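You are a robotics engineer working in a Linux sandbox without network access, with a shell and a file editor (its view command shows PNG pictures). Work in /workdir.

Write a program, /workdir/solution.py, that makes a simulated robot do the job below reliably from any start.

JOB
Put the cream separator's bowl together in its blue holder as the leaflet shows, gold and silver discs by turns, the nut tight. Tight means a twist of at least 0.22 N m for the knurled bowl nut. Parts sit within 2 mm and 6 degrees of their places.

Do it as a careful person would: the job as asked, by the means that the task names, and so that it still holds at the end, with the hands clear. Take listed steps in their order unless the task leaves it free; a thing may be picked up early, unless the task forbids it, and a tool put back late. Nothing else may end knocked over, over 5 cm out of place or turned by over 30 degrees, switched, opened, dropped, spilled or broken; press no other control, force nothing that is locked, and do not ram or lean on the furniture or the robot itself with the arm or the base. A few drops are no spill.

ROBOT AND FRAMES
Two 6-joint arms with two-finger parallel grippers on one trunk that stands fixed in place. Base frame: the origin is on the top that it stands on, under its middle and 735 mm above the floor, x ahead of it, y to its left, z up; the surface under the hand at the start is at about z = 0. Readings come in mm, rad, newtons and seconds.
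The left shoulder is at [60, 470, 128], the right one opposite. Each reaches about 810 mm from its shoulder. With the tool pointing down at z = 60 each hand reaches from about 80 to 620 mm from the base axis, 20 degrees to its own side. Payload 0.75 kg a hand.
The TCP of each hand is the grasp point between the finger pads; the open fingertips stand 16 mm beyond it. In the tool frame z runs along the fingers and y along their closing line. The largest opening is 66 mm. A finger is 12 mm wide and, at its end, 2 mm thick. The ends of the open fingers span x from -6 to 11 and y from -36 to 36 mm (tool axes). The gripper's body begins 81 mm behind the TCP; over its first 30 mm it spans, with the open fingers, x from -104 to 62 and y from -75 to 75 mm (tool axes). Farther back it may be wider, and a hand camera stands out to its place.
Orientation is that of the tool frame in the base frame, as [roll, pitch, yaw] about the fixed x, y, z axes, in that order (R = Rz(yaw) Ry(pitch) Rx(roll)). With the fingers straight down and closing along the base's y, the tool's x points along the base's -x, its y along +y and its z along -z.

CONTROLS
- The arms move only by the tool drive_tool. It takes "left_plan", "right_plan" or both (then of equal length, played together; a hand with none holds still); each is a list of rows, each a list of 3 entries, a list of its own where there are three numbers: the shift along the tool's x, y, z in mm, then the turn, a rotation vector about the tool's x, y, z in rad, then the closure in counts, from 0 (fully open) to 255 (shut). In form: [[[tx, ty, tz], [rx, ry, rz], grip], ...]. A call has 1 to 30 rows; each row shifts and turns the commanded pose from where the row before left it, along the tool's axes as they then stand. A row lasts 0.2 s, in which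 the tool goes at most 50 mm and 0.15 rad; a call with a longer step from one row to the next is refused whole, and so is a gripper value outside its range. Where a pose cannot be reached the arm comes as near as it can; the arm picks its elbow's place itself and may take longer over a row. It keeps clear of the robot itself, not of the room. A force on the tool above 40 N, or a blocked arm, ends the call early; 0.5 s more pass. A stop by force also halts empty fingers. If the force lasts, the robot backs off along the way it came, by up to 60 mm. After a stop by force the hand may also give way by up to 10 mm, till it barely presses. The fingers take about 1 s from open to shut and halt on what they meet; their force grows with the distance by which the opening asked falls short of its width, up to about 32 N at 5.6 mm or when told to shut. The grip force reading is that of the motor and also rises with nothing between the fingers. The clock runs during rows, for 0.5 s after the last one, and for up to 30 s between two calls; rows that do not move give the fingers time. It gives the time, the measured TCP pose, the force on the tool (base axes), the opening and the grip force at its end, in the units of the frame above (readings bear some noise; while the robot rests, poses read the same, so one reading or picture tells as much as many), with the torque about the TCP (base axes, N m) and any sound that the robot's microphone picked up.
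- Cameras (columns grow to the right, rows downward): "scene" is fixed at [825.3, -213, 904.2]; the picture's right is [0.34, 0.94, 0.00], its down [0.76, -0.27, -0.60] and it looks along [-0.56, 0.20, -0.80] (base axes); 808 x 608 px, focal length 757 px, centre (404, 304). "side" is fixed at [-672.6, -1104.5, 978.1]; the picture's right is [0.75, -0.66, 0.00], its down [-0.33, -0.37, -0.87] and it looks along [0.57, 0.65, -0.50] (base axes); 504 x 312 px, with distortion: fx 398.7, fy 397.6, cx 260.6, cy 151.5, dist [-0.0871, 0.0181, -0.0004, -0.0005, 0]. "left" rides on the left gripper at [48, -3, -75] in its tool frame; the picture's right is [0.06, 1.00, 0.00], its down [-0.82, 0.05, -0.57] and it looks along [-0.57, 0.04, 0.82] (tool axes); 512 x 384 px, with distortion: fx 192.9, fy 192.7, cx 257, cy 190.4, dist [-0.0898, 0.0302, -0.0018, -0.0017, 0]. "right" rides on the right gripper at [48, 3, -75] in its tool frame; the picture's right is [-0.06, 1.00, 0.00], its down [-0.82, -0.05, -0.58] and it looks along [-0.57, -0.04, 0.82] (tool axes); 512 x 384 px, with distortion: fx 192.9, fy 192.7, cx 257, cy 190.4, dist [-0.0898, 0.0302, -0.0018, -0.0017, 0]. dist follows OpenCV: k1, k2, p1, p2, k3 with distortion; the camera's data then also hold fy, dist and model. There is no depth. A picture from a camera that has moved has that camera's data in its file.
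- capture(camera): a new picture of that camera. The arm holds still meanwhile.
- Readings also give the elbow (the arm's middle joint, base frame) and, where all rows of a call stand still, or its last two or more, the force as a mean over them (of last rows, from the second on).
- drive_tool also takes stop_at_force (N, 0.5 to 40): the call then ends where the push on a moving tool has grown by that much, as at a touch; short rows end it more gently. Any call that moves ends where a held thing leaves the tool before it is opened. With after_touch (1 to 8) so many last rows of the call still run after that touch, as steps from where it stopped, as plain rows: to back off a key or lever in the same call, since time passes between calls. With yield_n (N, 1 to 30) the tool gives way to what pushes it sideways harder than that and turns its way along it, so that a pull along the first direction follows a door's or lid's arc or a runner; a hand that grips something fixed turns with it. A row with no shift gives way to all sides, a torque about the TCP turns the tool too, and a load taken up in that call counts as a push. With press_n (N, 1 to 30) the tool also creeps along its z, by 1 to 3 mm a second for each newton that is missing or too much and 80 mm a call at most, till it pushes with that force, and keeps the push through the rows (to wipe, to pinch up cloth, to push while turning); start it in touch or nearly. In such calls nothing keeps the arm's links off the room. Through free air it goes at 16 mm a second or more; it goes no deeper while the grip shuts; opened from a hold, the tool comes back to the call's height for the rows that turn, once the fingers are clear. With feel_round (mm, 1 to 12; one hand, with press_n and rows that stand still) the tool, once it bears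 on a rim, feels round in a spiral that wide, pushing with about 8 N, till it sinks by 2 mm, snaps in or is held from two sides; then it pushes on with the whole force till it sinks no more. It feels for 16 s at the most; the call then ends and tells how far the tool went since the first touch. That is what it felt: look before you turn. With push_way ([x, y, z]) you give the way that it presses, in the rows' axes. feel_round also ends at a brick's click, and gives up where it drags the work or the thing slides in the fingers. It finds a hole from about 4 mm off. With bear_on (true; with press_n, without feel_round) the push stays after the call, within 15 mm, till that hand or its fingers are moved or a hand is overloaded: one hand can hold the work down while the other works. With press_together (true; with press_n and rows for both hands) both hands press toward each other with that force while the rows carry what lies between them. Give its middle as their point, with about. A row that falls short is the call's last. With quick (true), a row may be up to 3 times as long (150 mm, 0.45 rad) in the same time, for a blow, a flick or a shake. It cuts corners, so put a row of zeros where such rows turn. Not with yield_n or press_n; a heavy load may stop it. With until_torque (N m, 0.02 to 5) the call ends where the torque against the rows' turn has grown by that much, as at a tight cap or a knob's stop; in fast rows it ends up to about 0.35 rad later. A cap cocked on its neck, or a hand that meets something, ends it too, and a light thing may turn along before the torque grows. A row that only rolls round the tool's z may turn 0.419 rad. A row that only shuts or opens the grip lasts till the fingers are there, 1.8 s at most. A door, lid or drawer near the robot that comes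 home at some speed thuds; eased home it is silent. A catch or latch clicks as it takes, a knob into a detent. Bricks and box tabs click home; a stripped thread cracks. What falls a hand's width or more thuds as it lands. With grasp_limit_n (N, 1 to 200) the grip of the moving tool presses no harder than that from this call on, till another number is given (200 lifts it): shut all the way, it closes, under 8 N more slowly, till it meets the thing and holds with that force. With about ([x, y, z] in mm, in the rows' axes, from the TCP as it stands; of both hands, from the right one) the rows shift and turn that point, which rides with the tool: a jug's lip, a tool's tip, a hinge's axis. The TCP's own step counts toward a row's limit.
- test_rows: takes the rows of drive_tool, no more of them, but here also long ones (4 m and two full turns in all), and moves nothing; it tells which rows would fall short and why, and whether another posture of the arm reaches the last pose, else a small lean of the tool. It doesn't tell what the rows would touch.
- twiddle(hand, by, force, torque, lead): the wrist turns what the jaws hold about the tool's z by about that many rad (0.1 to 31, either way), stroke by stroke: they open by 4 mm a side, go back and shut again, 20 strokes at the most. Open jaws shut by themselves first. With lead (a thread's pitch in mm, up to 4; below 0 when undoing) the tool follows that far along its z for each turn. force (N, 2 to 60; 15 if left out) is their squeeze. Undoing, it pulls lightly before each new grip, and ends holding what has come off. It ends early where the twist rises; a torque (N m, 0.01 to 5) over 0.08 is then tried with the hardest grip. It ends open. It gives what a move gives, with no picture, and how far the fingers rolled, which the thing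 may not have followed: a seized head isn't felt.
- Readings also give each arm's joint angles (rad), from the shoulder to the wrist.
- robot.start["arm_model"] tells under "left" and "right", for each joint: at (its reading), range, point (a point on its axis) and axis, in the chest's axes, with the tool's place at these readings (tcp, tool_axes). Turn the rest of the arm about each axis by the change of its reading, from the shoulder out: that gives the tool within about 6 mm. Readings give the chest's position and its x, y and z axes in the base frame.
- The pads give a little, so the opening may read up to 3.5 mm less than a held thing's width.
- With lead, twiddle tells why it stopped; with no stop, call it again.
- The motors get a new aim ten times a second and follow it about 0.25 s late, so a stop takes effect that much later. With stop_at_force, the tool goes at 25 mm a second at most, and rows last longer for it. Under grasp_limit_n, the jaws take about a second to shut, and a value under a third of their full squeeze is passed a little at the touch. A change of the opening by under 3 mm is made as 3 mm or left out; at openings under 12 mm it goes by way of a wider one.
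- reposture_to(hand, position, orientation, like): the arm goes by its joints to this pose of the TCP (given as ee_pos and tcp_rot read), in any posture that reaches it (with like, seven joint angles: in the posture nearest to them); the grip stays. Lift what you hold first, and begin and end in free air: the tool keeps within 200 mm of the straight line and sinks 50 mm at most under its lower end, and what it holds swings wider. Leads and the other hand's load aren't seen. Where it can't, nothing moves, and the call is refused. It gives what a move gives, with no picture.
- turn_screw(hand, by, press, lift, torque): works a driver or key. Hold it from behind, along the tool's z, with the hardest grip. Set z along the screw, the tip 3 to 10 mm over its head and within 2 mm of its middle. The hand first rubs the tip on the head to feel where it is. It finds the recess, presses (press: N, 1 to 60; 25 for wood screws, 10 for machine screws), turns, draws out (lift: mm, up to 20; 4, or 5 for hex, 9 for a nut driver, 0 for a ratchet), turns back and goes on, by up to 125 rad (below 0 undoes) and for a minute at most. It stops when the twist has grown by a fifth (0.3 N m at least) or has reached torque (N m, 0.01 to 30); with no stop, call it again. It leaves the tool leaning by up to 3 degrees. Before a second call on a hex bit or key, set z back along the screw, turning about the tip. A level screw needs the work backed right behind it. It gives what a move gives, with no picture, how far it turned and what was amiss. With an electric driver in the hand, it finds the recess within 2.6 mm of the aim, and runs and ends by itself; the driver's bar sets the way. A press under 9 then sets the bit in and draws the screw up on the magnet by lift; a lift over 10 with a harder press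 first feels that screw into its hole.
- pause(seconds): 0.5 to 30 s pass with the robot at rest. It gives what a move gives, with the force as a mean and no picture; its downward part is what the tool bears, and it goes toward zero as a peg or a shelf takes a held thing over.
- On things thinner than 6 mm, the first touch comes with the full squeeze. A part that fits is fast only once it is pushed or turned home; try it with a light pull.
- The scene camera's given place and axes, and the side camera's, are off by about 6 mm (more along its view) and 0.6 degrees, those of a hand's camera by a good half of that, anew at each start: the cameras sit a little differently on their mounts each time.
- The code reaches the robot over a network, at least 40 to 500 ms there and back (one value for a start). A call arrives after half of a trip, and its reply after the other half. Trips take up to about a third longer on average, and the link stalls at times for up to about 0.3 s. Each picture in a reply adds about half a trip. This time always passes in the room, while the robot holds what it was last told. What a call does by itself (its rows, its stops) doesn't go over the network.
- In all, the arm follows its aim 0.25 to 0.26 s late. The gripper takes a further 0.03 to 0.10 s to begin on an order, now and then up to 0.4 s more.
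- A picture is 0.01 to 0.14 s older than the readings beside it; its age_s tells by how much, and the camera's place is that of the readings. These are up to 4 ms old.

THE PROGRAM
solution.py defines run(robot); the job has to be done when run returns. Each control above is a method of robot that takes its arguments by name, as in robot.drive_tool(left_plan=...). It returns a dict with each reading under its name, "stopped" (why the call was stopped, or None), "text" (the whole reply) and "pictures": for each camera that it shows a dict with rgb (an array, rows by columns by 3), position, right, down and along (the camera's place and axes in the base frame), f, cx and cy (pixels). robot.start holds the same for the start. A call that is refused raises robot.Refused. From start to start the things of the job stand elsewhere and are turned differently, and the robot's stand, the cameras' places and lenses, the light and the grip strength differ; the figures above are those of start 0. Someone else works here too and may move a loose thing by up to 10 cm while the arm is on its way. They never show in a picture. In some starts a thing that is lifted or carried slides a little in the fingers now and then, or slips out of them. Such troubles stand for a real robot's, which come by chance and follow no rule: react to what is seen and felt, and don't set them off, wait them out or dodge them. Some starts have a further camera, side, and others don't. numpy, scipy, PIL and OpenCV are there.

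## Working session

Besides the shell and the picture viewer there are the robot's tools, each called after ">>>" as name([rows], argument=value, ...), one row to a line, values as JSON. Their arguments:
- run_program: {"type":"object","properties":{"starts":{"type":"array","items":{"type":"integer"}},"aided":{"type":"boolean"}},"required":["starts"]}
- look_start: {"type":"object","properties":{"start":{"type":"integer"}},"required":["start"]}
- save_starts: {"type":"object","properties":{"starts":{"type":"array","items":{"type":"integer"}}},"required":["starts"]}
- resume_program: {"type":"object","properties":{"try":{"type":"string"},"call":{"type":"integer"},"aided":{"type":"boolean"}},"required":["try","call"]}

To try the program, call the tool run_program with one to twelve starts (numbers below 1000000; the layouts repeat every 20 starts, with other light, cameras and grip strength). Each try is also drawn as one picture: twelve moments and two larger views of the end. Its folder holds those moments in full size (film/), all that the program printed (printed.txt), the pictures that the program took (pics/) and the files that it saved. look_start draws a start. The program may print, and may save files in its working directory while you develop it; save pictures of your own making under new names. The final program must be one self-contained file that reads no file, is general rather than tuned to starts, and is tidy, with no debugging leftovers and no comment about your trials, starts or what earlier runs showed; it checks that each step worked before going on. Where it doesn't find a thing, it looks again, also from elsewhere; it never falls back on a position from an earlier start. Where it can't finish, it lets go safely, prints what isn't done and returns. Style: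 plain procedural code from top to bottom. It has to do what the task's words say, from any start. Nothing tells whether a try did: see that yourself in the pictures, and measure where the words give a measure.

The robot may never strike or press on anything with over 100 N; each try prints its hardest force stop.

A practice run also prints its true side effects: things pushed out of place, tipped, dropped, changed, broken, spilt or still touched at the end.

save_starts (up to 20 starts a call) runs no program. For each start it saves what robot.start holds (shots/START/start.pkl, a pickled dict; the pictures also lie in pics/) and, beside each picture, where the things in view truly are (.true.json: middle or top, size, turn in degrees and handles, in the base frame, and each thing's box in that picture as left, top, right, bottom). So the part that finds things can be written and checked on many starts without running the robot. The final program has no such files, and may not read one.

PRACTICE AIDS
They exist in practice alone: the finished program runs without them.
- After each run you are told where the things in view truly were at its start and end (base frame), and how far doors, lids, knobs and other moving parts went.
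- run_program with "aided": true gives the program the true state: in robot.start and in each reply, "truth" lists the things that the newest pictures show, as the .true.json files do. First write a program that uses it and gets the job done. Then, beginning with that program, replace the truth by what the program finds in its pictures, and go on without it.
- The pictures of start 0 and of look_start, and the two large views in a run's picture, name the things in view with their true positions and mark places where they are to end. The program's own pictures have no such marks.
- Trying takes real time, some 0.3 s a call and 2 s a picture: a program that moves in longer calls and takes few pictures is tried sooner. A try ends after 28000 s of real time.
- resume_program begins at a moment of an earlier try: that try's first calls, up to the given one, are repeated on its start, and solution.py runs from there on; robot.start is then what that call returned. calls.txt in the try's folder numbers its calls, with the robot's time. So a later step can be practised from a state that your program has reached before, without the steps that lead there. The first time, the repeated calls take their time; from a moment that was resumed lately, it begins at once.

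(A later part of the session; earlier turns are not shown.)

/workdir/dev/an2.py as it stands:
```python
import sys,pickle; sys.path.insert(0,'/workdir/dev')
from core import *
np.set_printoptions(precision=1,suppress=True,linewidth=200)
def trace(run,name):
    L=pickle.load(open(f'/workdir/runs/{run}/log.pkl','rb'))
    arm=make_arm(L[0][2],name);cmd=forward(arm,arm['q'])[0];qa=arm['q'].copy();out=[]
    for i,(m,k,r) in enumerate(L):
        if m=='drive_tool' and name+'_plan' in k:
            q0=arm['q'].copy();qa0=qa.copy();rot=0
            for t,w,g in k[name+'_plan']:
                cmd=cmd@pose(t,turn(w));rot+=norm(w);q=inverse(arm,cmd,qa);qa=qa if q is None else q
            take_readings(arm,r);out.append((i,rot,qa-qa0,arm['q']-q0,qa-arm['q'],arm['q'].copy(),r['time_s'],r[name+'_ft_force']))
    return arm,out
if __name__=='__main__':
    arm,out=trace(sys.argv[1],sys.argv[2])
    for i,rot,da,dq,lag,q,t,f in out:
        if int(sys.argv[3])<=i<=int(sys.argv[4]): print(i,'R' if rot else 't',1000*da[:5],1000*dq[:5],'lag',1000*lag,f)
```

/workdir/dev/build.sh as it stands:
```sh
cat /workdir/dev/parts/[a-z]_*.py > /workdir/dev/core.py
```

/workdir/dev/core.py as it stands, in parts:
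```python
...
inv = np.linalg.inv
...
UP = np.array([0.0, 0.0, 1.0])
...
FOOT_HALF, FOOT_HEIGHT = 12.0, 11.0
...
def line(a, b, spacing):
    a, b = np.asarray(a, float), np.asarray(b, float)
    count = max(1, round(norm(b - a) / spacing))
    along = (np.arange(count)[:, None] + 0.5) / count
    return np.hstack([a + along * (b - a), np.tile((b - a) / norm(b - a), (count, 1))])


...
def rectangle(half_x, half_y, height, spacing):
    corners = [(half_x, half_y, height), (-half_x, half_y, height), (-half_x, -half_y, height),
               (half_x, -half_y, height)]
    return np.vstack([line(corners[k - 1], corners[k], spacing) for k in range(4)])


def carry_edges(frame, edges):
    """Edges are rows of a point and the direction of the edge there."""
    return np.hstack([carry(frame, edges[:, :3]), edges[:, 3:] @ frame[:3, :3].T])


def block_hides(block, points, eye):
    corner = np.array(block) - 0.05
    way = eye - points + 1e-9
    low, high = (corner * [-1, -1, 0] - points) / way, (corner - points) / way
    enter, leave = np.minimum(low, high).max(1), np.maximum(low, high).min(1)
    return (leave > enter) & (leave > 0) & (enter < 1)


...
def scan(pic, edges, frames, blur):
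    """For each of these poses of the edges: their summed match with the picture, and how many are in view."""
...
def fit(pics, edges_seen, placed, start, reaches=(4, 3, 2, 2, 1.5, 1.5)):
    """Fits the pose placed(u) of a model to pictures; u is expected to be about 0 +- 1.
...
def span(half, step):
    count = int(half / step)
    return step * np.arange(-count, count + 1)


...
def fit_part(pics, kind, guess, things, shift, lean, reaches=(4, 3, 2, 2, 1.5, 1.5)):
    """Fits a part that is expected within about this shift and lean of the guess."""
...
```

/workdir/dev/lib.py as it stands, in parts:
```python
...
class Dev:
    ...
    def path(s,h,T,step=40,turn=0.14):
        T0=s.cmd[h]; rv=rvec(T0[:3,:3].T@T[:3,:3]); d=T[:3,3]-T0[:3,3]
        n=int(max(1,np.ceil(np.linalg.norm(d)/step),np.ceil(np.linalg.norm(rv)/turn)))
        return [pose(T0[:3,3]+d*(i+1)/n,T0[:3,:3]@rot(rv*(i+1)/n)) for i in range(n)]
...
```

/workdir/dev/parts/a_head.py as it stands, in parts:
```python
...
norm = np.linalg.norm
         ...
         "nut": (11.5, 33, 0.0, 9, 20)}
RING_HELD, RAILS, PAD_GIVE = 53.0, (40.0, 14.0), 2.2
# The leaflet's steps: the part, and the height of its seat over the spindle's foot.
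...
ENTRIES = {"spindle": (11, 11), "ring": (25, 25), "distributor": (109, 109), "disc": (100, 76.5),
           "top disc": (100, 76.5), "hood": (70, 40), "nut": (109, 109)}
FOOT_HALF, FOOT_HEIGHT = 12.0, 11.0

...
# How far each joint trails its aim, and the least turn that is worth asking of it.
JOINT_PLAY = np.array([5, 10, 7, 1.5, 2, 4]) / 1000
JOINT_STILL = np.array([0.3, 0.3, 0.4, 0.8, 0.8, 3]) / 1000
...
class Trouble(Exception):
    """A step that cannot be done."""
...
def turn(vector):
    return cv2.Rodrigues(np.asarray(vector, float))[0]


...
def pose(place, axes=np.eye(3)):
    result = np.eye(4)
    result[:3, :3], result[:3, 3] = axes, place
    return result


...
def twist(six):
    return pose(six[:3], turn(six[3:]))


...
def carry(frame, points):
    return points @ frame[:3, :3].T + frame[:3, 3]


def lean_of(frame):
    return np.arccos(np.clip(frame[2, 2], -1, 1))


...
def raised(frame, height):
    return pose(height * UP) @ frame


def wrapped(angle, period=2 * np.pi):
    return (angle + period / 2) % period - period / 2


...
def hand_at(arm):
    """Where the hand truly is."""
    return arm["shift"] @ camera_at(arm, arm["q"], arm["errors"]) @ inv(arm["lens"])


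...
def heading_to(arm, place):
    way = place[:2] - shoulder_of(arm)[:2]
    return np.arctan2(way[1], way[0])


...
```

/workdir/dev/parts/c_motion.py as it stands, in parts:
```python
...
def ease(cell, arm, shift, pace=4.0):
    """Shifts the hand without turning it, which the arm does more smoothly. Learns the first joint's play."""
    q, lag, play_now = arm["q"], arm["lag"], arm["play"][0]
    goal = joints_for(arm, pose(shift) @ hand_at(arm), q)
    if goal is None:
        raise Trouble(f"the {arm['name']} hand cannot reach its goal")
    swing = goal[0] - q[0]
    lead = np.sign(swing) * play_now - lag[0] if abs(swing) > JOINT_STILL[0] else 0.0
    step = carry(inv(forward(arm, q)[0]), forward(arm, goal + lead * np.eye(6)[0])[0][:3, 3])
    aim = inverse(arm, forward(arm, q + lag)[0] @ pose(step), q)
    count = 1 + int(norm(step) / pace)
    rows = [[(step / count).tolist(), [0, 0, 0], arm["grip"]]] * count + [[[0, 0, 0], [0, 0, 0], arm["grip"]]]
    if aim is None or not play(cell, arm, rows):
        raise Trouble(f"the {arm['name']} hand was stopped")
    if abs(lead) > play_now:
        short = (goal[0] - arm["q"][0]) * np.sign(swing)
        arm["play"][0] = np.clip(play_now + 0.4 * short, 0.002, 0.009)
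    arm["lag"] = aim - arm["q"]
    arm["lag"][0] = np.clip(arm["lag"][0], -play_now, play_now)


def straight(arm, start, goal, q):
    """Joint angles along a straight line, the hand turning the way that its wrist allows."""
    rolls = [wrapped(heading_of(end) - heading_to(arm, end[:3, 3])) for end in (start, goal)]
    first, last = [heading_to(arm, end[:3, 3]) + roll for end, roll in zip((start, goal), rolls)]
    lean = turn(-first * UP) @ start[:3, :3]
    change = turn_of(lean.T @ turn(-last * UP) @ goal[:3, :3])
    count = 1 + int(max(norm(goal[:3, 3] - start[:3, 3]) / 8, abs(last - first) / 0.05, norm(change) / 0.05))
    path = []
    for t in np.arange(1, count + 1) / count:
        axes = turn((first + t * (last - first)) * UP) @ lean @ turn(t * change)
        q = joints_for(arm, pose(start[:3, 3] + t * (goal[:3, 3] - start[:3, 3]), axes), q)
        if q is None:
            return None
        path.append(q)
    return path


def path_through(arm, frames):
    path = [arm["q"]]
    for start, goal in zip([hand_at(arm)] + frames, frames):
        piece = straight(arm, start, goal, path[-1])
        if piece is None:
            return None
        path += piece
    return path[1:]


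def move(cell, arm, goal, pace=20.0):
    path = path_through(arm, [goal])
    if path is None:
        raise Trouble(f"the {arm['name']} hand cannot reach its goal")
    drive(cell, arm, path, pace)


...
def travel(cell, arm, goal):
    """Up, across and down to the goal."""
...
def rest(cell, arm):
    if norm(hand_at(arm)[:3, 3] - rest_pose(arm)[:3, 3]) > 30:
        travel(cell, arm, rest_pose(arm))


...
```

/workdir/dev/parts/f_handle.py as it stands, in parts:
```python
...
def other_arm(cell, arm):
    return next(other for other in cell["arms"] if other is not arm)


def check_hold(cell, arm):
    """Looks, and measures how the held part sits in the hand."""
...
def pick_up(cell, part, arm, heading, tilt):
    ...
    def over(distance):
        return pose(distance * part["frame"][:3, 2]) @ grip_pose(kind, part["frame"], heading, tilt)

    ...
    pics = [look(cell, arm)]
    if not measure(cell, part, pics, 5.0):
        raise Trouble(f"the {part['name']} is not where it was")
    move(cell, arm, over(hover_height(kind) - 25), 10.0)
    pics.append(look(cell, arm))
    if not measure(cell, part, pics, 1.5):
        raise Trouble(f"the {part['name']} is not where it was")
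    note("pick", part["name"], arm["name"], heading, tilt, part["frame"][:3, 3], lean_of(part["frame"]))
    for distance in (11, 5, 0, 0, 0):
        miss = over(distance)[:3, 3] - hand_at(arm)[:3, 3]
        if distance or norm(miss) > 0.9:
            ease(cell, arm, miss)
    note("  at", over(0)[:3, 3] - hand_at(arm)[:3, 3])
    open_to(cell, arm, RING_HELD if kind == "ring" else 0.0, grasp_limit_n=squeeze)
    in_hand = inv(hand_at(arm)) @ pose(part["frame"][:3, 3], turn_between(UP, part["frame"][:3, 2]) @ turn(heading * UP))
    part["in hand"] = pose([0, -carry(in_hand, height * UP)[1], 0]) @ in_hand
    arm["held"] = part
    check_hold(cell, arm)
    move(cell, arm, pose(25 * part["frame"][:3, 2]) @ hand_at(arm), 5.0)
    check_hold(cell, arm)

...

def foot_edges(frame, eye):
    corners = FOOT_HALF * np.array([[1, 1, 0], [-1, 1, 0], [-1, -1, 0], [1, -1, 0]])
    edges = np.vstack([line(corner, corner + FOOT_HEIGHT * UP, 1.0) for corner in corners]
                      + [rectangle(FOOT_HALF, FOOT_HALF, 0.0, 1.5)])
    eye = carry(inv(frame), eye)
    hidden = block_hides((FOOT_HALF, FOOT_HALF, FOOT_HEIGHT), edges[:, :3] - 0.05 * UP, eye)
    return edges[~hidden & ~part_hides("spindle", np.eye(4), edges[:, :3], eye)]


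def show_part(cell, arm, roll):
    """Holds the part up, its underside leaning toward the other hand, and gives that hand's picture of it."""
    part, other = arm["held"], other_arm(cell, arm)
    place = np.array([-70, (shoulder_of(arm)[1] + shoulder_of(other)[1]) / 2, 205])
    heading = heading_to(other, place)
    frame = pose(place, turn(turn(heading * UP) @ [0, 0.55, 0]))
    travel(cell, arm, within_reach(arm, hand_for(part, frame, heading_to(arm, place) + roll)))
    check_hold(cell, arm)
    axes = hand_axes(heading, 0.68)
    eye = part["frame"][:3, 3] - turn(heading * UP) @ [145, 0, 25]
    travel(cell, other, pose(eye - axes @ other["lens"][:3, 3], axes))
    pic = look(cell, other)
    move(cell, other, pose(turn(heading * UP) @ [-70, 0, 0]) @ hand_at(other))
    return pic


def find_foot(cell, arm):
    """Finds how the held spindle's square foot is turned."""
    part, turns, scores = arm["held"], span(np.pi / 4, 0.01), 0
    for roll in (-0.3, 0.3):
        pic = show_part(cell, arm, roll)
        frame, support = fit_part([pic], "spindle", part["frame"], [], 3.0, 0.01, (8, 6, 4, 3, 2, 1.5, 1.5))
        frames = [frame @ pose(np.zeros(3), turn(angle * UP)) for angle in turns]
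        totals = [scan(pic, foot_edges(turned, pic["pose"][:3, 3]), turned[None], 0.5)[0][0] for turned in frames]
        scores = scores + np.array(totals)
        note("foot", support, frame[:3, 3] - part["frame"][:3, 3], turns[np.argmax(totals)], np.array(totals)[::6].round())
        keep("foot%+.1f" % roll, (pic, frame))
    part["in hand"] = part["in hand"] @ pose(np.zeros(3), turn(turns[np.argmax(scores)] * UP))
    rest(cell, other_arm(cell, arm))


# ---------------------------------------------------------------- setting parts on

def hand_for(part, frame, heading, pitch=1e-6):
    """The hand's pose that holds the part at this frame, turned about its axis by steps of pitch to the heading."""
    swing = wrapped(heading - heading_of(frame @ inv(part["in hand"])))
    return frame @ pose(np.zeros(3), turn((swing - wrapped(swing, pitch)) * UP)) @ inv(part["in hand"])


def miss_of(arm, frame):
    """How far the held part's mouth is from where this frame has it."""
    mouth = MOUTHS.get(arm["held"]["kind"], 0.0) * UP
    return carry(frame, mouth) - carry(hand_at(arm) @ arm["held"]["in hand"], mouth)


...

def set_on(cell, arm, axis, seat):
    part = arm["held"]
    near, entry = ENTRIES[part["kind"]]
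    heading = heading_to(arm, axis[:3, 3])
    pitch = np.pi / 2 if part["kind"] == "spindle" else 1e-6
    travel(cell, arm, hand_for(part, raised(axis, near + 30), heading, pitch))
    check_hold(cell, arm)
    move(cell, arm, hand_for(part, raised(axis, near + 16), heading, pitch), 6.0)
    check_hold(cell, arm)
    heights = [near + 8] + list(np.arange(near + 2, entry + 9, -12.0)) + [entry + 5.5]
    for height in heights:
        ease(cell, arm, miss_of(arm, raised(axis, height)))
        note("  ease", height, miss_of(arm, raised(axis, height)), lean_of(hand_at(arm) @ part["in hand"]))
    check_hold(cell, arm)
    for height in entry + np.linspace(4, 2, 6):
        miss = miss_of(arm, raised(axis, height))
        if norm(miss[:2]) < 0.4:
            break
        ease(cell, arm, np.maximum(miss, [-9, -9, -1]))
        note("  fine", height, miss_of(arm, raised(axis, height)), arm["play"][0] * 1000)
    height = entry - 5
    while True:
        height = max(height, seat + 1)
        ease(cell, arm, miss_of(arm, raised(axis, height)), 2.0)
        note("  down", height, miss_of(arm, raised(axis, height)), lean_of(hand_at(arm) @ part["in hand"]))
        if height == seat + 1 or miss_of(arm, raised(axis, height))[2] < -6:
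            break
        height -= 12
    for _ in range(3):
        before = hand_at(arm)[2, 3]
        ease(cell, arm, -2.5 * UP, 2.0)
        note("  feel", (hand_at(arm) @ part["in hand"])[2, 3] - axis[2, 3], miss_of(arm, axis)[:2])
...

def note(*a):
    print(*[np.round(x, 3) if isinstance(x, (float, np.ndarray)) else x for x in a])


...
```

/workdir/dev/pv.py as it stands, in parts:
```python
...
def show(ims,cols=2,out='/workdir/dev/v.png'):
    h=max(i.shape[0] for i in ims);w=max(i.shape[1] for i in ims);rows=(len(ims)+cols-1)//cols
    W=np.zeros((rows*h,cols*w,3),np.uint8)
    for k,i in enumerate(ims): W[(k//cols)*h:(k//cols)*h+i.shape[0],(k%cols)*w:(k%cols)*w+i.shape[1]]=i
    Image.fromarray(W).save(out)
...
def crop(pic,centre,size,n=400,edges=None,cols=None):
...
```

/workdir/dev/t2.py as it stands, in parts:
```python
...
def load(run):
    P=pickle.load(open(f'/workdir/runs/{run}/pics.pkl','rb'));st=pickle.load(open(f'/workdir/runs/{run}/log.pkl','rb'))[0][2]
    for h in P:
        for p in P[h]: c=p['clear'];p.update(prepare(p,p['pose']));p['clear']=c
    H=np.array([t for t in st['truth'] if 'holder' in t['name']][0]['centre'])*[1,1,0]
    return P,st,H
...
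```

View /workdir/dev/v.png

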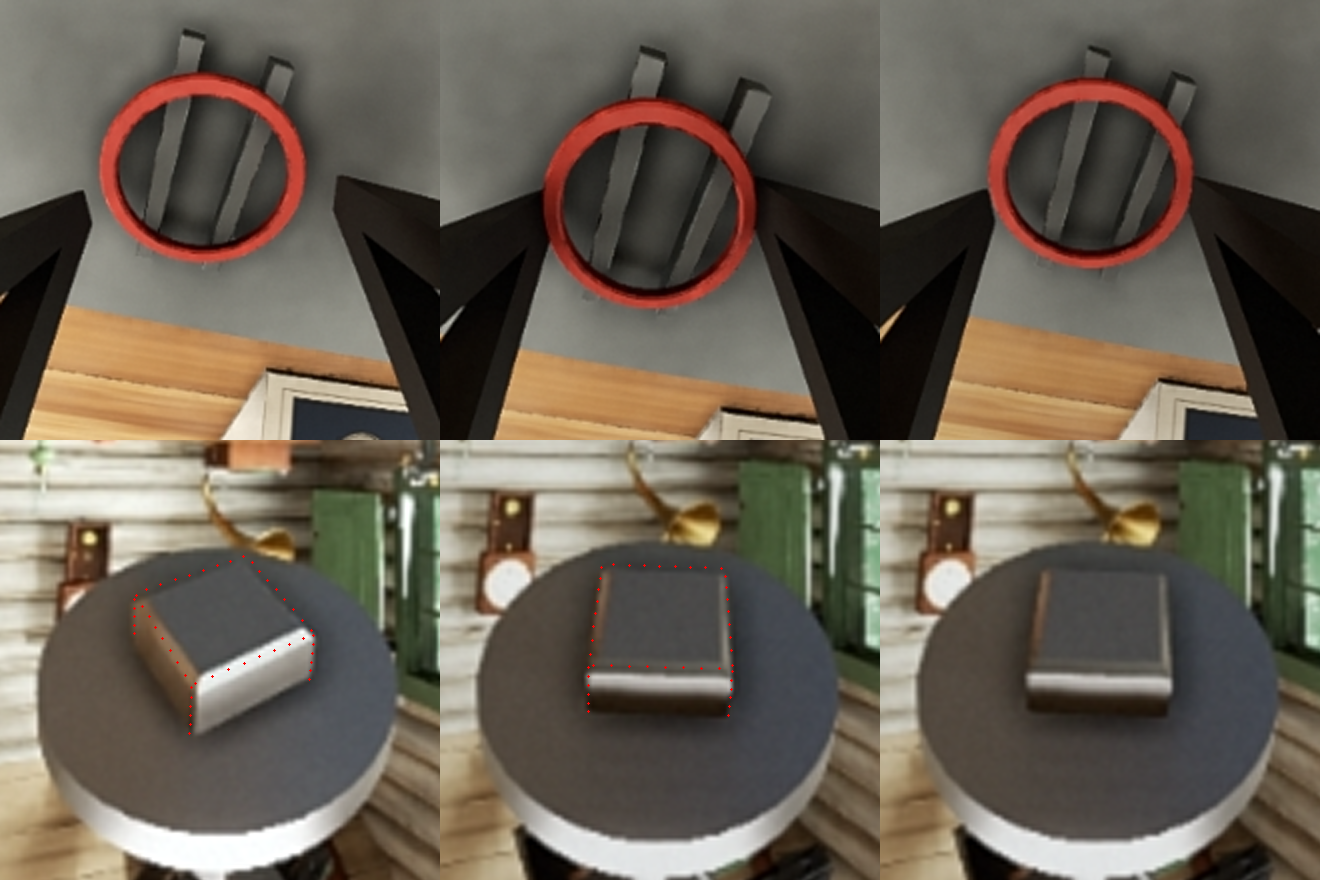

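```bash
cd /workdir; python3 dev/an2.py 010_start0 right 69 96; python3 dev/an2.py 008_start0 right 60 90 | grep ' t '; cat runs/007_start6/solution.py | head -40
```

```text
69 R [-10.5  -3.6  64.8  -0.6 -53.2] [ -2.9   0.6  51.2   4.6 -43.1] lag [ -1.8 -16.7  22.3  -0.2 -15.4  10.6] [3.1, 6.2, 1.0]
71 t [ -2.6  -1.   39.5   0.5 -38.5] [ -0.2   1.   45.3  -3.7 -39. ] lag [ -4.2 -18.7  16.4   4.1 -14.8   6.8] [4.3, 8.2, 0.0]
72 t [ -0.5   5.1 -10.7   0.1   5.5] [-0.3 -0.2  0.3  0.1 -0.1] lag [ -4.4 -13.4   5.4   4.2  -9.2   6.5] [-0.8, -2.3, -3.0]
74 t [-0.5  6.3 -8.2  0.1  1.9] [-0.2 -0.5 -4.5 -0.1  3. ] lag [ -4.8  -6.5   1.7   4.4 -10.3   6.2] [-6.8, -10.8, -5.4]
75 t [-0.2  4.2 -3.8  0.  -0.3] [-0.2  0.8 -1.6  0.1  0.9] lag [ -4.7  -3.1  -0.5   4.4 -11.5   6.3] [-4.7, -9.4, -4.1]
76 t [ 0.1  3.4 -2.5 -0.  -0.9] [-0.5  2.9 -1.4  0.1 -1.5] lag [ -4.2  -2.7  -1.6   4.3 -10.8   6.8] [-7.1, -11.6, -2.9]
77 t [ 11.2   5.7  25.2  -3.  -30.7] [  2.5   6.7   9.4  -3.9 -27.8] lag [  4.6  -3.7  14.1   5.2 -13.7   6.4] [2.1, 3.3, 1.6]
78 t [-10.1 -11.7  53.1   2.4 -41.5] [ -0.4 -18.   36.4  -2.2 -41.3] lag [ -5.    2.7  30.8   9.9 -13.9  -4.4] [4.2, 6.5, 11.4]
79 t [ 0.   1.4  6.1 -0.  -7.4] [ -0.7  -6.9  13.    1.7 -12.2] lag [-4.3 11.  23.9  8.1 -9.1 -3. ] [3.6, 6.9, 11.3]
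81 t [0. 0. 0. 0. 0.] [-1.8  6.6 14.   7.1 -1.2] lag [-2.6  4.3  9.9  1.  -7.9 -1. ] [-1.3, -2.5, 1.0]
82 R [  0.4 -37.  -83.1  -0.3  75.2] [  0.8  -8.4 -72.   -4.4  74.8] lag [ -3.  -24.3  -1.3   5.   -7.5  -1.1] [-0.2, 0.2, -4.5]
83 t [0. 0. 0. 0. 0.] [-0.4 -0.8 -6.8 -0.2  6.6] lag [ -2.6 -23.5   5.5   5.3 -14.1  -1.6] [-1.0, 0.1, -4.2]
85 R [-522.2 -324.6  746.2    9.4 -228.5] [-526.7 -360.8  743.4   17.8 -234.1] lag [ 1.8 12.8  8.2 -3.1 -8.5  6.5] [1.0, 1.2, 3.6]
87 R [ 16.5  47.5  39.2 -37.5 -68.2] [ 14.6  46.9  41.2 -26.  -73.1] lag [  3.8  13.3   6.2 -14.6  -3.6  10.7] [1.3, 0.4, 3.0]
89 t [-13.9  14.4   2.7   0.8 -17.5] [ -0.8  18.3  -0.2  -1.3 -13.7] lag [ -9.3   9.4   9.  -12.5  -7.4  -3.4] [0.2, 0.8, 2.8]
90 t [ -8.5   9.5   5.8   0.4 -15.6] [ -9.5  13.8   2.8   0.2 -18.8] lag [ -8.3   5.1  12.1 -12.3  -4.2  -1.5] [-0.7, 1.2, 2.3]
91 t [ 15.    3.6  10.9  -1.9 -14. ] [ -0.3   0.4  12.3  -0.2 -12.8] lag [  7.    8.3  10.6 -14.   -5.5  15. ] [0.9, -1.4, 3.7]
92 t [ 5.9  3.1 -1.6 -0.6 -1.4] [ 6.8  0.7  2.5  1.6 -3.6] lag [  6.1  10.7   6.5 -16.2  -3.2  15.5] [2.2, -0.3, 2.7]
93 t [-19.4   1.5  -3.2   2.    1. ] [-6.6  7.2 -0.  -1.9  0.5] lag [ -6.7   5.    3.4 -12.4  -2.7   0.1] [-4.3, -2.0, 0.8]
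94 t [0. 0. 0. 0. 0.] [-0.7  0.1  0.6  1.1  6.3] lag [ -5.9   4.9   2.8 -13.5  -9.    0.5] [-6.3, -2.9, 0.9]
96 R [  1.3 -59.9 -25.6   1.3  71.1] [ -1.2 -38.9 -17.8  -1.5  64.6] lag [ -3.5 -16.   -5.  -10.7  -2.5   1.8] [0.7, 0.6, -5.2]
65 t [ -3.9   0.4  21.8   1.  -22.2] [ -2.5  -3.6  25.5  -1.7 -23.9] lag [ -8.8 -27.7   2.1   8.    1.4  -5.4] [7.2, 13.8, -0.5]
66 t [ -0.3   1.9  11.7   0.1 -13.6] [ -0.5  -1.7  12.7  -0.  -14.1] lag [ -8.6 -24.2   1.1   8.1   1.9  -5.4] [6.6, 13.1, -0.9]
68 t [  9.9   5.6  27.2  -2.8 -32.7] [ -0.1   0.7  26.5  -1.6 -30.1] lag [  1.4 -19.2   1.8   6.8  -0.7   3.6] [6.5, 11.1, -0.2]
69 t [  2.4   4.5  18.7  -0.8 -23.1] [  0.7  -0.1  18.4   0.8 -23.4] lag [  3.1 -14.6   2.    5.2  -0.5   6.7] [5.5, 8.4, -0.2]
71 t [0. 0. 0. 0. 0.] [ 0.7  0.3 -1.   0.8  5.7] lag [  2.4 -14.9   3.    4.4  -6.2   5.4] [-0.5, -1.1, -1.8]
73 t [0. 0. 0. 0. 0.] [ 0.1 -0.2 -3.3  0.2  1.5] lag [  1.7 -22.2  -1.2   5.5  -6.9   7. ] [0.5, -0.6, -4.3]
79 t [  6.6  17.2  -2.8  -0.8 -14.3] [  8.9  21.1   1.1  -0.4 -13.1] lag [ 5.8  5.4 -0.5 -8.1  2.8 10. ] [-0.8, -3.2, 1.1]
80 t [-10.   11.3  -4.5   0.8  -7. ] [-0.4  8.8 -0.4 -0.  -8.4] lag [-3.7  7.9 -4.5 -7.2  4.2 -0. ] [-3.5, -2.1, 0.9]
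81 t [ -3.   11.4   1.7   0.1 -13.1] [  0.6   7.3   0.5  -0.1 -10.8] lag [-7.3 12.  -3.3 -7.   1.9 -1.6] [-2.7, -1.6, 1.7]
82 t [-2.7  2.5  3.8  0.2 -6.4] [-2.   5.6  0.2  0.2 -5.9] lag [-8.   8.9  0.2 -7.   1.4 -2.2] [-2.2, 0.0, 1.9]
83 t [-0.6 -3.1  3.6  0.1 -0.5] [-1.5 -0.2  0.9  0.  -2.7] lag [-7.2  6.1  2.9 -6.9  3.6 -1.5] [1.1, 1.1, 3.0]
84 t [0. 0. 0. 0. 0.] [-0.5  1.5 -0.9  0.2  1.4] lag [-6.7  4.6  3.8 -7.1  2.2 -0.9] [0.7, 1.2, 2.8]
import sys; sys.path.insert(0,'/workdir/dev')
import wrap,pickle
from core import *
np.set_printoptions(precision=1,suppress=True,linewidth=220,floatmode='fixed',sign='+')
def body(robot):
    cell={'robot':robot,'parts':[],'arms':[make_arm(robot.start,n) for n in('left','right')]}
    left,arm=cell['arms']
    move(cell,left,pose([300,380,250],hand_axes(-.3,0)),40.)
    h=1.0;R=turn(h*UP)
    move(cell,arm,pose([300,-20,250],hand_axes(h,.35)),40.);move(cell,arm,pose([300,-20,210],hand_axes(h,.35)),10.)
    def meas():
        T=given_camera(capture(cell,arm))@inv(arm['mount']);return T,inverse(arm,T,arm['q'])
    T0,q0=meas()
    def step(tag,rows,**kw):
        nonlocal T0,q0
        play(cell,arm,rows,**kw);T,q=meas()
        print(tag,'dp',10*(T[:3,3]-T0[:3,3])@R,'drot',1000*turn_of(T[:3,:3]@T0[:3,:3].T)@R,'dq',1000*(q-q0));T0,q0=T,q
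    Z=[[0,0,0],[0,0,0],0]
    def down(d): return [(T0[:3,:3].T@[0,0,-d]).tolist(),[0,0,0],0]
    for k in range(5): step('zero',[Z])
    for k in range(8): step('tiny',[down(.02),Z])
    for k in range(6): step('tiny10',[down(.02)]*10+[Z])
    for k in range(10): step('d2',[down(2),Z])
    for k in range(6): step('d5x1',[down(1)]*5+[Z])
    for j in(4,3):
      for s in(3,3,3,3,-3,-3,-3,-3,-3,-3):
        D=twist_of(inv(forward(arm,q0)[0])@forward(arm,q0+s*1e-3*np.eye(6)[j])[0]).tolist();step('j%d %d'%(j,s),[[D[:3],D[3:],0],Z])
    return 'ok'
def run(robot): wrap.main(robot,body)
```

```bash
cd /workdir; cut -c1-150 runs/007_start6/out.txt | sed 's/\.0\b//g; s/ \+/ /g'
```

```text
zero dp [-1.2 -0.6 -2.4] drot [+0 +0.6 -0] dq [-0.1 -0 +0.7 +0.1 -0.1 -0.1]
zero dp [-0.3 -0.1 -2.4] drot [-0 +0.6 -0.1] dq [-0 +0.3 +0.2 -0 +0.1 +0.1]
zero dp [-2.1 -1.3 -1.5] drot [-0.2 +0.8 -0.1] dq [-0.2 -0.3 +0.7 -0.1 +0.3 -0.1]
zero dp [-0.2 -0.1 -2.3] drot [-0 +0.4 -0.1] dq [-0 +0.2 +0.3 +0 -0.1 +0.1]
zero dp [-1.1 -0.6 -1.3] drot [-0 +0.4 -0] dq [-0.1 -0.1 +0.5 +0 +0.1 -0.1]
tiny dp [+0.3 -0.9 -2.3] drot [-0 +0.5 -0.1] dq [-0.2 +0.4 +0.1 +0.1 -0 -0.1]
tiny dp [+0.1 +1.4 -5.3] drot [+0.3 +0.4 -0.2] dq [+0.2 +0.4 +1.2 +0.1 -1.2 +0.5]
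tiny dp [-0.2 -0 -1.3] drot [-0.1 +0.4 +0] dq [+0 +0.2 +0.1 -0 +0.1 -0]
tiny dp [-1 -0.6 -2.3] drot [+0 +0.4 -0.1] dq [-0.1 -0.1 +0.9 +0.1 -0.4 -0]
tiny dp [+0.4 -0.9 -1.2] drot [+0 +0.3 -0.1] dq [-0.2 +0.3 -0.1 +0.1 +0.1 -0.2]
tiny dp [-0.2 -0.1 -1.2] drot [+0 +0.3 -0.1] dq [-0 +0.2 +0.1 +0 +0 +0.1]
tiny dp [-0.4 -1.3 +1.9] drot [-0.2 +0.1 +0.4] dq [-0.2 -0.1 -0.5 +0 +0.7 -0.7]
tiny dp [-0.1 -0 -1.1] drot [-0 +0.2 -0] dq [+0 +0.1 +0.2 -0 -0.1 +0]
tiny10 dp [+0.3 -1 -2.3] drot [-0 +0.4 -0.1] dq [-0.2 +0.4 +0.1 +0 -0.1 -0.1]
tiny10 dp [-1.1 -0.5 -2.3] drot [+0 +0.4 -0] dq [-0.1 -0.1 +0.8 +0.1 -0.3 -0.1]
tiny10 dp [-1.1 -4.2 -2.3] drot [+0.2 +0.4 -0.3] dq [-1 -0.3 +1.1 +0.5 -0.5 -0.8]
tiny10 dp [-0.2 -0 -1.2] drot [-0 +0.3 -0] dq [+0 +0.1 +0.1 -0 +0 +0]
tiny10 dp [+0.4 -0.9 -1.1] drot [+0 +0.2 -0.1] dq [-0.2 +0.3 -0.1 +0.1 +0 -0.1]
tiny10 dp [-0.1 -0 -1.1] drot [+0 +0.2 -0] dq [-0 +0.1 +0.2 +0 -0.1 +0]
d2 dp [+8.8 +3.3 +2] drot [+0.5 -4.3 +0.1] dq [+0.5 +0.3 -0.2 -0.1 -4.4 +0.5]
d2 dp [ +1.6 +0.8 -19.1] drot [+0.1 -1.3 +0.2] dq [+0.1 -0.1 +6.8 -0 -8 +0.1]
d2 dp [ +3.2 +1.5 -14.2] drot [-0.1 -1.2 -0.1] dq [+0.4 +0.6 +4.1 -0.4 -5.9 +0.7]
d2 dp [ +0.5 -2.3 -16.7] drot [-0 -0.5 -0] dq [-0.5 +0 +5.6 +0 -6.1 -0.3]
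d2 dp [ -0.1 -1.2 -13.7] drot [+0.2 -0.4 +0.1] dq [-0.4 -0.1 +4.9 +0.3 -5.2 -0.4]
d2 dp [ +1.2 -1.4 -23.8] drot [+0.1 -0.3 +0.3] dq [-0.4 +0.7 +7.1 +0.2 -8 -0.5]
d2 dp [ -1.3 -0.5 -14.6] drot [-0.2 +0.9 +0.2] dq [-0.1 +0.4 +4.1 -0.1 -3.6 -0.2]
d2 dp [ -3.6 +1.2 -17.4] drot [-0 +0.5 -0.3] dq [+0.4 -0.5 +6.4 -0.3 -5.4 +0.9]
d2 dp [ +4.4 -1.1 -15.6] drot [+0.5 -2 +0.1] dq [-0.5 +0.6 +4.8 +0.4 -7.5 -0.4]
d2 dp [ +1.3 -1.3 -19.8] drot [-0.2 -0.3 +0.7] dq [-0.3 +0.7 +5.6 +0 -6.7 -0.9]
d5x1 dp [ -4.4 -0.4 -48.9] drot [+0.2 -0.2 -0.1] dq [ -0.1 -0.2 +16.6 -0 -16.6 +0.5]
d5x1 dp [ +3.1 +0.5 -34.8] drot [+0.3 -1.7 +0.2] dq [ -0 +1.3 +10.2 +0 -13.1 +0.2]
d5x1 dp [ -1.4 -0.5 -54.7] drot [-0.3 +1.1 +0.2] dq [ -0.1 +2.4 +14.6 -0.3 -15.9 +0.2]
d5x1 dp [ -1 -1.6 -51.8] drot [+0.1 -0.2 +0.4] dq [ -0.4 +1.8 +14.8 +0.2 -16.9 -0.4]
d5x1 dp [ -1.2 +0.2 -42.8] drot [-0.3 -0.3 +0] dq [ +0.2 +1.6 +12.1 -0.6 -14 +0.7]
d5x1 dp [ +3 +0 -55.8] drot [+0 +1.1 +0.1] dq [ -0.1 +4.8 +11.5 -0 -15.1 +0.2]
j4 3 dp [+1.1 +0.5 -2.7] drot [+0 -0.5 -0] dq [+0.1 +0.3 +0.6 -0.1 -1.4 +0.2]
j4 3 dp [-14.5 -0.9 -15.5] drot [-0.7 +9.3 -0.5] dq [+0.1 +1.6 +0.8 -0 +7 +0.5]
j4 3 dp [-0.3 -0.1 -2.4] drot [-0.1 +0.5 -0.1] dq [+0 +0.4 +0.1 -0.1 +0 +0.1]
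j4 3 dp [-2.2 -3.5 -7.9] drot [-0.5 +1.4 +0.1] dq [-0.6 +0.5 +1.7 -0.1 -0.8 -0.7]
j4 -3 dp [-1.4 -0.6 -1.7] drot [-0.1 +1 -0.1] dq [-0.1 +0.2 -0 +0 +0.8 -0.1]
j4 -3 dp [-1.4 -0.6 -1.7] drot [-0.1 +1 -0] dq [-0.1 +0.2 +0 +0 +0.8 -0.1]
j4 -3 dp [+0.8 +0.5 +0] drot [-0 -0 -0] dq [+0.1 +0.3 -0.4 -0.1 +0.1 +0.2]
j4 -3 dp [-4.7 +0.9 -5.4] drot [-0.4 +5 -0] dq [+0.3 +1.8 -1.9 +0.1 +5.1 +0.2]
j4 -3 dp [+26.9 +2.8 +7.8] drot [ +1.8 -14.2 +0.4] dq [ -0.2 +0.1 +0.3 +0.5 -14.7 -0.2]
j4 -3 dp [-6.3 +1.8 -4] drot [+0.6 +2.9 -0.3] dq [+0.2 -0.1 +0.9 +0.7 +2.1 +0.4]
j3 3 dp [-0.1 -0 -0.2] drot [-0 +0.3 -0] dq [-0 +0.1 -0.2 +0 +0.3 -0]
j3 3 dp [+4 +4.4 +0.5] drot [+3.2 -2.2 -0.4] dq [-0.3 -0 +0.4 +3.1 -2.9 -0.4]
j3 3 dp [-0.1 +0 -1.1] drot [+0 +0.1 -0] dq [-0 +0.1 +0.2 +0 -0.2 -0]
j3 3 dp [-0.7 +0.9 -1.1] drot [+0 +0.2 +0] dq [+0.2 -0 +0.3 -0 -0.1 +0.2]
j3 -3 dp [-0.1 +0 -0.2] drot [-0 +0.2 +0] dq [+0 +0.1 -0.2 +0 +0.3 -0.1]
j3 -3 dp [+0.9 +0.6 +0.1] drot [+0.1 -0.1 -0] dq [+0.1 +0.2 -0.4 +0 +0 +0.1]
j3 -3 dp [+0.6 -0.8 +0] drot [+0.3 -0 -0.2] dq [-0.3 +0.1 -0.2 +0.3 +0 -0.2]
j3 -3 dp [+1 -4.2 +0.3] drot [-2.8 -0.3 +0.5] dq [+0.1 +0.1 -0.3 -2.9 +0.1 +0.1]
j3 -3 dp [+0.5 -0.9 -0] drot [-0 +0 -0.1] dq [-0.2 +0.2 -0.2 -0 +0.1 -0.1]
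j3 -3 dp [+2.8 -2.3 +2.1] drot [-2.8 -1.5 +0.6] dq [+0.6 -0 -0.4 -3.2 -0.9 +0.6]
```

```bash
cd /workdir; cat > dev/t3.py <<'E'
import sys,glob; sys.path.insert(0,'/workdir/dev')
from pv import *
def foot_edges(frame, eye, ch=1.5):
    corners = FOOT_HALF * np.array([[1, 1, 0], [-1, 1, 0], [-1, -1, 0], [1, -1, 0]])
    edges = np.vstack([line(corner + ch * UP, corner + FOOT_HEIGHT * UP, 1.0) for corner in corners]
                      + [rectangle(FOOT_HALF - ch, FOOT_HALF - ch, 0.0, 1.5), rectangle(FOOT_HALF, FOOT_HALF, ch, 1.5),rectangle(FOOT_HALF, FOOT_HALF, FOOT_HEIGHT, 1.5)])
    eye = carry(inv(frame), eye)
    hidden = block_hides((FOOT_HALF, FOOT_HALF, FOOT_HEIGHT), edges[:, :3] - (ch+0.05) * UP, eye-ch*UP)
    return edges[~hidden]
ims=[]
for r in ('-0.3','+0.3'):
  pic,frame=pickle.load(open('runs/010_start0/foot%s.pkl'%r,'rb'))
  turns=span(np.pi/4,.02)
  frames = [frame @ pose(np.zeros(3), turn(angle * UP)) for angle in turns]
  tot=np.array([scan(pic, foot_edges(t, pic["pose"][:3, 3]), t[None], 0.5)[0][0] for t in frames]);a=turns[tot.argmax()]
  print(a,tot[::3].round())
  sp=np.array([.8,.8,.8,.005,.005,.1])
  for ch in(1,1.5,2):
   for d in(-.1,0,.1):
    u,I,s,n=fit([pic],lambda f,e:foot_edges(f,e,ch),lambda u:frame@twist(u*sp),[0,0,0,0,0,(a+d)/.1],(3,2,1.5,1.5,1))
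    print(ch,d,u*sp,round(s,2),n,round(.1*np.sqrt(inv(I+np.eye(6))[5,5]),3),round(u[5]*.1,3))
  f=frame@twist(u*sp)
  ims.append(crop(pic,frame[:3,3]+[0,0,8],25,500,[carry_edges(f,foot_edges(f,pic['pose'][:3,3],2))[::2]]))
show(ims)
E
python3 dev/t3.py
```

```text
0.46 [ 45.  37.  33.  19.  19.   5.  -7.  -9.   3.   4.   7.  11.  15.  43.  45.  57.  68.  86.  97. 112. 132. 141. 122. 102.  81.  69.  50.]
1 -0.1 [-0.53 -0.96  1.06 -0.    0.    0.47] 0.75 186 0.006 0.471
1 0 [-0.53 -0.95  1.04 -0.    0.    0.47] 0.77 186 0.006 0.472
1 0.1 [-0.53 -0.95  1.04 -0.    0.    0.47] 0.77 186 0.006 0.471
1.5 -0.1 [-0.16 -0.25  0.17  0.    0.    0.47] 0.84 182 0.005 0.47
1.5 0 [-0.16 -0.25  0.17  0.    0.    0.47] 0.84 182 0.005 0.47
1.5 0.1 [-0.16 -0.25  0.17  0.    0.    0.47] 0.84 182 0.005 0.47
2 -0.1 [ 0.21  0.28 -0.62  0.   -0.01  0.47] 0.83 175 0.006 0.472
2 0 [ 0.21  0.28 -0.62  0.   -0.01  0.47] 0.83 175 0.006 0.472
2 0.1 [ 0.22  0.3  -0.63  0.   -0.01  0.47] 0.83 175 0.006 0.472
0.44 [ 54.  41.  37.  31.  24.  17.  10.   4.   4.  17.  27.  25.  33.  35.  43.  47.  57.  72.  87. 109. 108. 116. 101.  96.  75.  58.  56.]
1 -0.1 [-0.09  0.12  0.45  0.   -0.    0.44] 0.72 161 0.007 0.438
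1 0 [-0.09  0.1   0.46  0.   -0.    0.44] 0.72 161 0.007 0.439
1 0.1 [-0.07  0.11  0.44  0.   -0.    0.44] 0.71 161 0.007 0.439
1.5 -0.1 [ 0.05  0.01 -0.03 -0.   -0.    0.46] 0.94 157 0.006 0.457
1.5 0 [ 0.05  0.01 -0.03 -0.   -0.    0.46] 0.94 157 0.006 0.456
1.5 0.1 [ 0.05  0.02 -0.03 -0.   -0.    0.46] 0.93 157 0.006 0.457
2 -0.1 [ 0.67  0.3  -1.05 -0.   -0.    0.46] 0.89 151 0.006 0.458
2 0 [ 0.67  0.3  -1.05 -0.   -0.    0.46] 0.89 151 0.006 0.458
2 0.1 [ 0.66  0.3  -1.04 -0.   -0.    0.46] 0.89 151 0.006 0.458
```

View /workdir/dev/v.png

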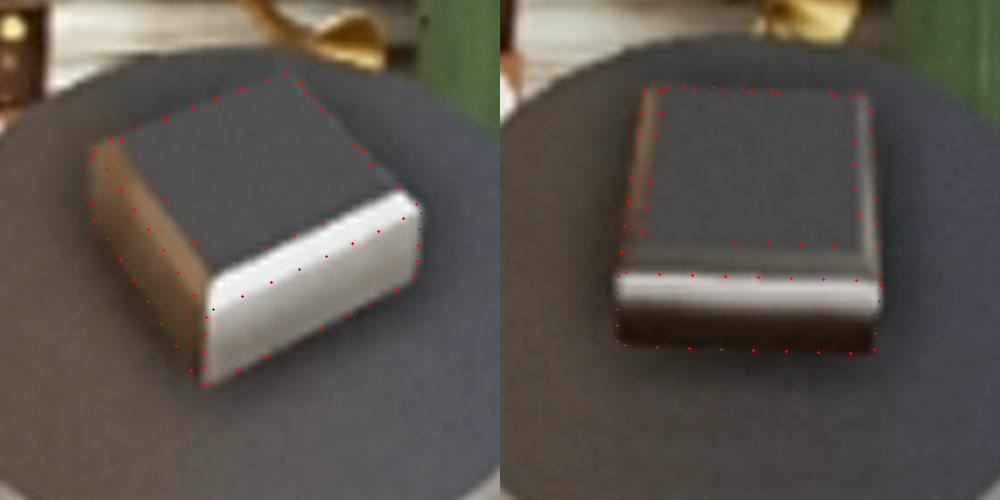

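```bash
cd /workdir; python3 - <<'E'
p='dev/parts/c_motion.py';s=open(p).read()
a=s.index('    if abs(lead) > play_now:');b=s.index('def straight')
s=s[:a]+'''    arm["lag"] = aim - arm["q"]
    behind, moved = np.sign(swing) * arm["lag"][0], np.sign(swing) * (arm["q"][0] - q[0])
    if lead and (moved > 0.001 or behind > play_now):
        if abs(lead) > play_now:
            arm["play"][0] = np.clip(play_now + 0.3 * (behind - play_now), 0.002, 0.01)
        arm["lag"][0] = np.sign(swing) * arm["play"][0]
    arm["lag"][0] = np.clip(arm["lag"][0], -arm["play"][0], arm["play"][0])


def sink(cell, arm, way_to_goal, up=UP, stride=3.0, slack=0.2):
    """Comes down a line in short steps and steers as it goes. Gives False if something holds the hand up.

    The arm's joints keep turning one way all the while, so their friction does not throw the hand aside.
    """
    gains = []
    while len(gains) < 60:
        way, before = way_to_goal(), hand_at(arm)[:3, 3]
        depth = -way @ up
        if depth < 0.7:
            return True
        step, aside = min(depth, stride), way + depth * up
        aside *= max(0, 1 - slack / (norm(aside) + 1e-9))
        outward = turn(heading_to(arm, before) * UP) @ [1.0, 0, 0]
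        excess = aside @ outward - np.clip(aside @ outward, -0.5 * step, 0.35 * step)
        ease(cell, arm, aside - excess * outward - step * up, 2.0)
        gains.append((step, (before - hand_at(arm)[:3, 3]) @ up))
        asked, made = np.sum(gains[-5:], axis=0)
        note("   .", way_to_goal(), arm["play"][0] * 1000)
        if asked - made > 7:
            return False
    return False


'''+s[b:]
open(p,'w').write(s)
p='dev/parts/a_head.py';s=open(p).read()
s=s.replace("RING_HELD, RAILS, PAD_GIVE = 53.0","RING_HELD, RAILS, PAD_GIVE = 45.0")
s=s.replace("np.array([5, 10, 7, 1.5, 2, 4])","np.array([6, 10, 7, 1.5, 2, 4])")
s=s.replace("FOOT_HALF, FOOT_HEIGHT = 12.0, 11.0","FOOT_HALF, FOOT_HEIGHT, FOOT_CHAMFER = 12.0, 11.0, 1.5")
open(p,'w').write(s)
p='dev/parts/f_handle.py';s=open(p).read()
a=s.index('def foot_edges');b=s.index('def show_part')
s=s[:a]+'''def foot_edges(frame, eye):
    corners = FOOT_HALF * np.array([[1, 1, 0], [-1, 1, 0], [-1, -1, 0], [1, -1, 0]])
    outlines = [(FOOT_HALF - FOOT_CHAMFER, 0.0), (FOOT_HALF, FOOT_CHAMFER), (FOOT_HALF, FOOT_HEIGHT)]
    edges = np.vstack([line(corner + FOOT_CHAMFER * UP, corner + FOOT_HEIGHT * UP, 1.0) for corner in corners]
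                      + [rectangle(half, half, height, 1.5) for half, height in outlines])
    points, eye = edges[:, :3] - (FOOT_CHAMFER + 0.05) * UP, carry(inv(frame), eye) - FOOT_CHAMFER * UP
    return edges[~block_hides((FOOT_HALF, FOOT_HALF, FOOT_HEIGHT), points, eye)]


'''+s[b:]
a=s.index('def find_foot');b=s.index('# ---------------------------------------------------------------- setting parts on')
s=s[:a]+'''def foot_turn(pic, guess):
    """How the spindle's foot is turned in this picture, and how well the picture bears that out."""
    frame, _ = fit_part([pic], "spindle", guess, [], 3.0, 0.01, (8, 6, 4, 3, 2, 1.5, 1.5))
    turns, spread = span(np.pi / 4, 0.02), np.array([0.8, 0.8, 0.8, 0.005, 0.005, 0.1])
    frames = [frame @ pose(np.zeros(3), turn(angle * UP)) for angle in turns]
    best = np.argmax([scan(pic, foot_edges(one, pic["pose"][:3, 3]), one[None], 0.5)[0][0] for one in frames])
    u, _, support, _ = fit([pic], foot_edges, lambda v: frames[best] @ twist(v * spread), np.zeros(6), (3, 2, 1.5, 1))
    return turns[best] + u[5] * spread[5], support


def find_foot(cell, arm):
    """Finds how the held spindle's square foot is turned, from views that agree."""
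    part, found = arm["held"], []
    for roll in (-0.3, 0.3, 0.0, 0.6, -0.6):
        angle, support = foot_turn(show_part(cell, arm, roll), part["frame"])
        note("foot", angle, support)
        misses = [wrapped(other - angle, np.pi / 2) for other in found]
        if support > 0.4 and misses and min(np.abs(misses)) < 0.06:
            part["in hand"] = part["in hand"] @ pose(np.zeros(3), turn((angle + min(misses, key=abs) / 2) * UP))
            rest(cell, other_arm(cell, arm))
            return
        found += [angle] if support > 0.4 else []
    raise Trouble("the spindle's foot could not be made out")


'''+s[b:]
a=s.index('    for distance in (11, 5, 0, 0, 0):');b=s.index('    note("  at"')
s=s[:a]+'''    sink(cell, arm, lambda: over(0)[:3, 3] - hand_at(arm)[:3, 3], part["frame"][:3, 2], 4.0)
'''+s[b:]
a=s.index('def set_on');b=s.index('def note')
s=s[:a]+'''def set_on(cell, arm, axis, seat):
    part = arm["held"]
    near, entry = ENTRIES[part["kind"]]
    heading = heading_to(arm, axis[:3, 3])
    pitch = np.pi / 2 if part["kind"] == "spindle" else 1e-6

    def down_to(height, stride, slack=0.2):
        through = sink(cell, arm, lambda: miss_of(arm, raised(axis, height)), UP, stride, slack)
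        note("  down", height, through, miss_of(arm, raised(axis, height)), lean_of(hand_at(arm) @ part["in hand"]))
        return through

    travel(cell, arm, hand_for(part, raised(axis, near + 42), heading, pitch))
    check_hold(cell, arm)
    move(cell, arm, hand_for(part, raised(axis, near + 24), heading, pitch), 6.0)
    check_hold(cell, arm)
    down_to(entry + 9, 5.0)
    check_hold(cell, arm)
    down_to(entry + 1, 2.0)
    if down_to(max(seat - 4, entry - 8), 3.0, 0.5):
        down_to(seat - 6, 5.0, 0.8)
    check_hold(cell, arm)


'''+s[b:]
open(p,'w').write(s)
E
sh dev/build.sh
```

```text
(no output)
```

>>> run_program(starts=[0], aided=true)

```text
start 0: the program ran to its end; ended at 184 s after 109 calls; force stops 0; side effects: skim ring is still touched; picture: runs/011_start0/film.png
truly, at the start (base frame, mm): bowl spindle middle [464.0, -147.0, 64.0], turned 66.0 degrees; sealing ring middle [415.0, -260.0, 22.0], turned -90.0 degrees; milk distributor middle [353.0, -391.0, 39.0], turned -34.0 degrees; pipped disc middle [340.0, 270.0, 32.0], turned -90.0 degrees; plain disc middle [250.0, 185.0, 32.0], turned -90.0 degrees; pipped disc middle [250.0, 355.0, 32.0], turned -90.0 degrees; plain disc middle [340.0, 185.0, 32.0], turned -90.0 degrees; pipped disc middle [430.0, 270.0, 32.0], turned -90.0 degrees; plain disc middle [340.0, 355.0, 32.0], turned -90.0 degrees; pipped disc middle [430.0, 185.0, 32.0], turned -90.0 degrees; plain disc middle [250.0, 270.0, 32.0], turned -90.0 degrees; necked top disc middle [430.0, 355.0, 39.0], turned -90.0 degrees; bowl hood middle [261.0, -390.0, 46.0], turned 38.0 degrees; knurled bowl nut middle [285.0, -295.0, 18.0], turned -90.0 degrees; separator bowl holder middle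 [335.0, 15.0, 24.0], turned -90.0 degrees; separator parts board middle [345.0, 15.0, 20.0], turned -90.0 degrees
truly, at the end (base frame, mm): bowl spindle middle [335.0, 15.0, 83.0], turned 90.0 degrees; sealing ring middle [415.0, -260.0, 22.0], turned -90.0 degrees; milk distributor middle [353.0, -391.0, 39.0], turned -34.0 degrees; pipped disc middle [340.0, 270.0, 32.0], turned -90.0 degrees; plain disc middle [250.0, 185.0, 32.0], turned -90.0 degrees; pipped disc middle [250.0, 355.0, 32.0], turned -90.0 degrees; plain disc middle [340.0, 185.0, 32.0], turned -90.0 degrees; pipped disc middle [430.0, 270.0, 32.0], turned -90.0 degrees; plain disc middle [340.0, 355.0, 32.0], turned -90.0 degrees; pipped disc middle [430.0, 185.0, 32.0], turned -90.0 degrees; plain disc middle [250.0, 270.0, 32.0], turned -90.0 degrees; necked top disc middle [430.0, 355.0, 39.0], turned -90.0 degrees; bowl hood middle [261.0, -390.0, 46.0], turned 38.0 degrees; knurled bowl nut middle [285.0, -295.0, 18.0], turned -90.0 degrees; separator bowl holder middle [335.0, 15.0, 24.0], turned -90.0 degrees; separator parts board middle [345.0, 15.0, 20.0], turned -90.0 degrees
EXC core.Trouble: the ring is not in the hand calls 110 cpu 54
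```

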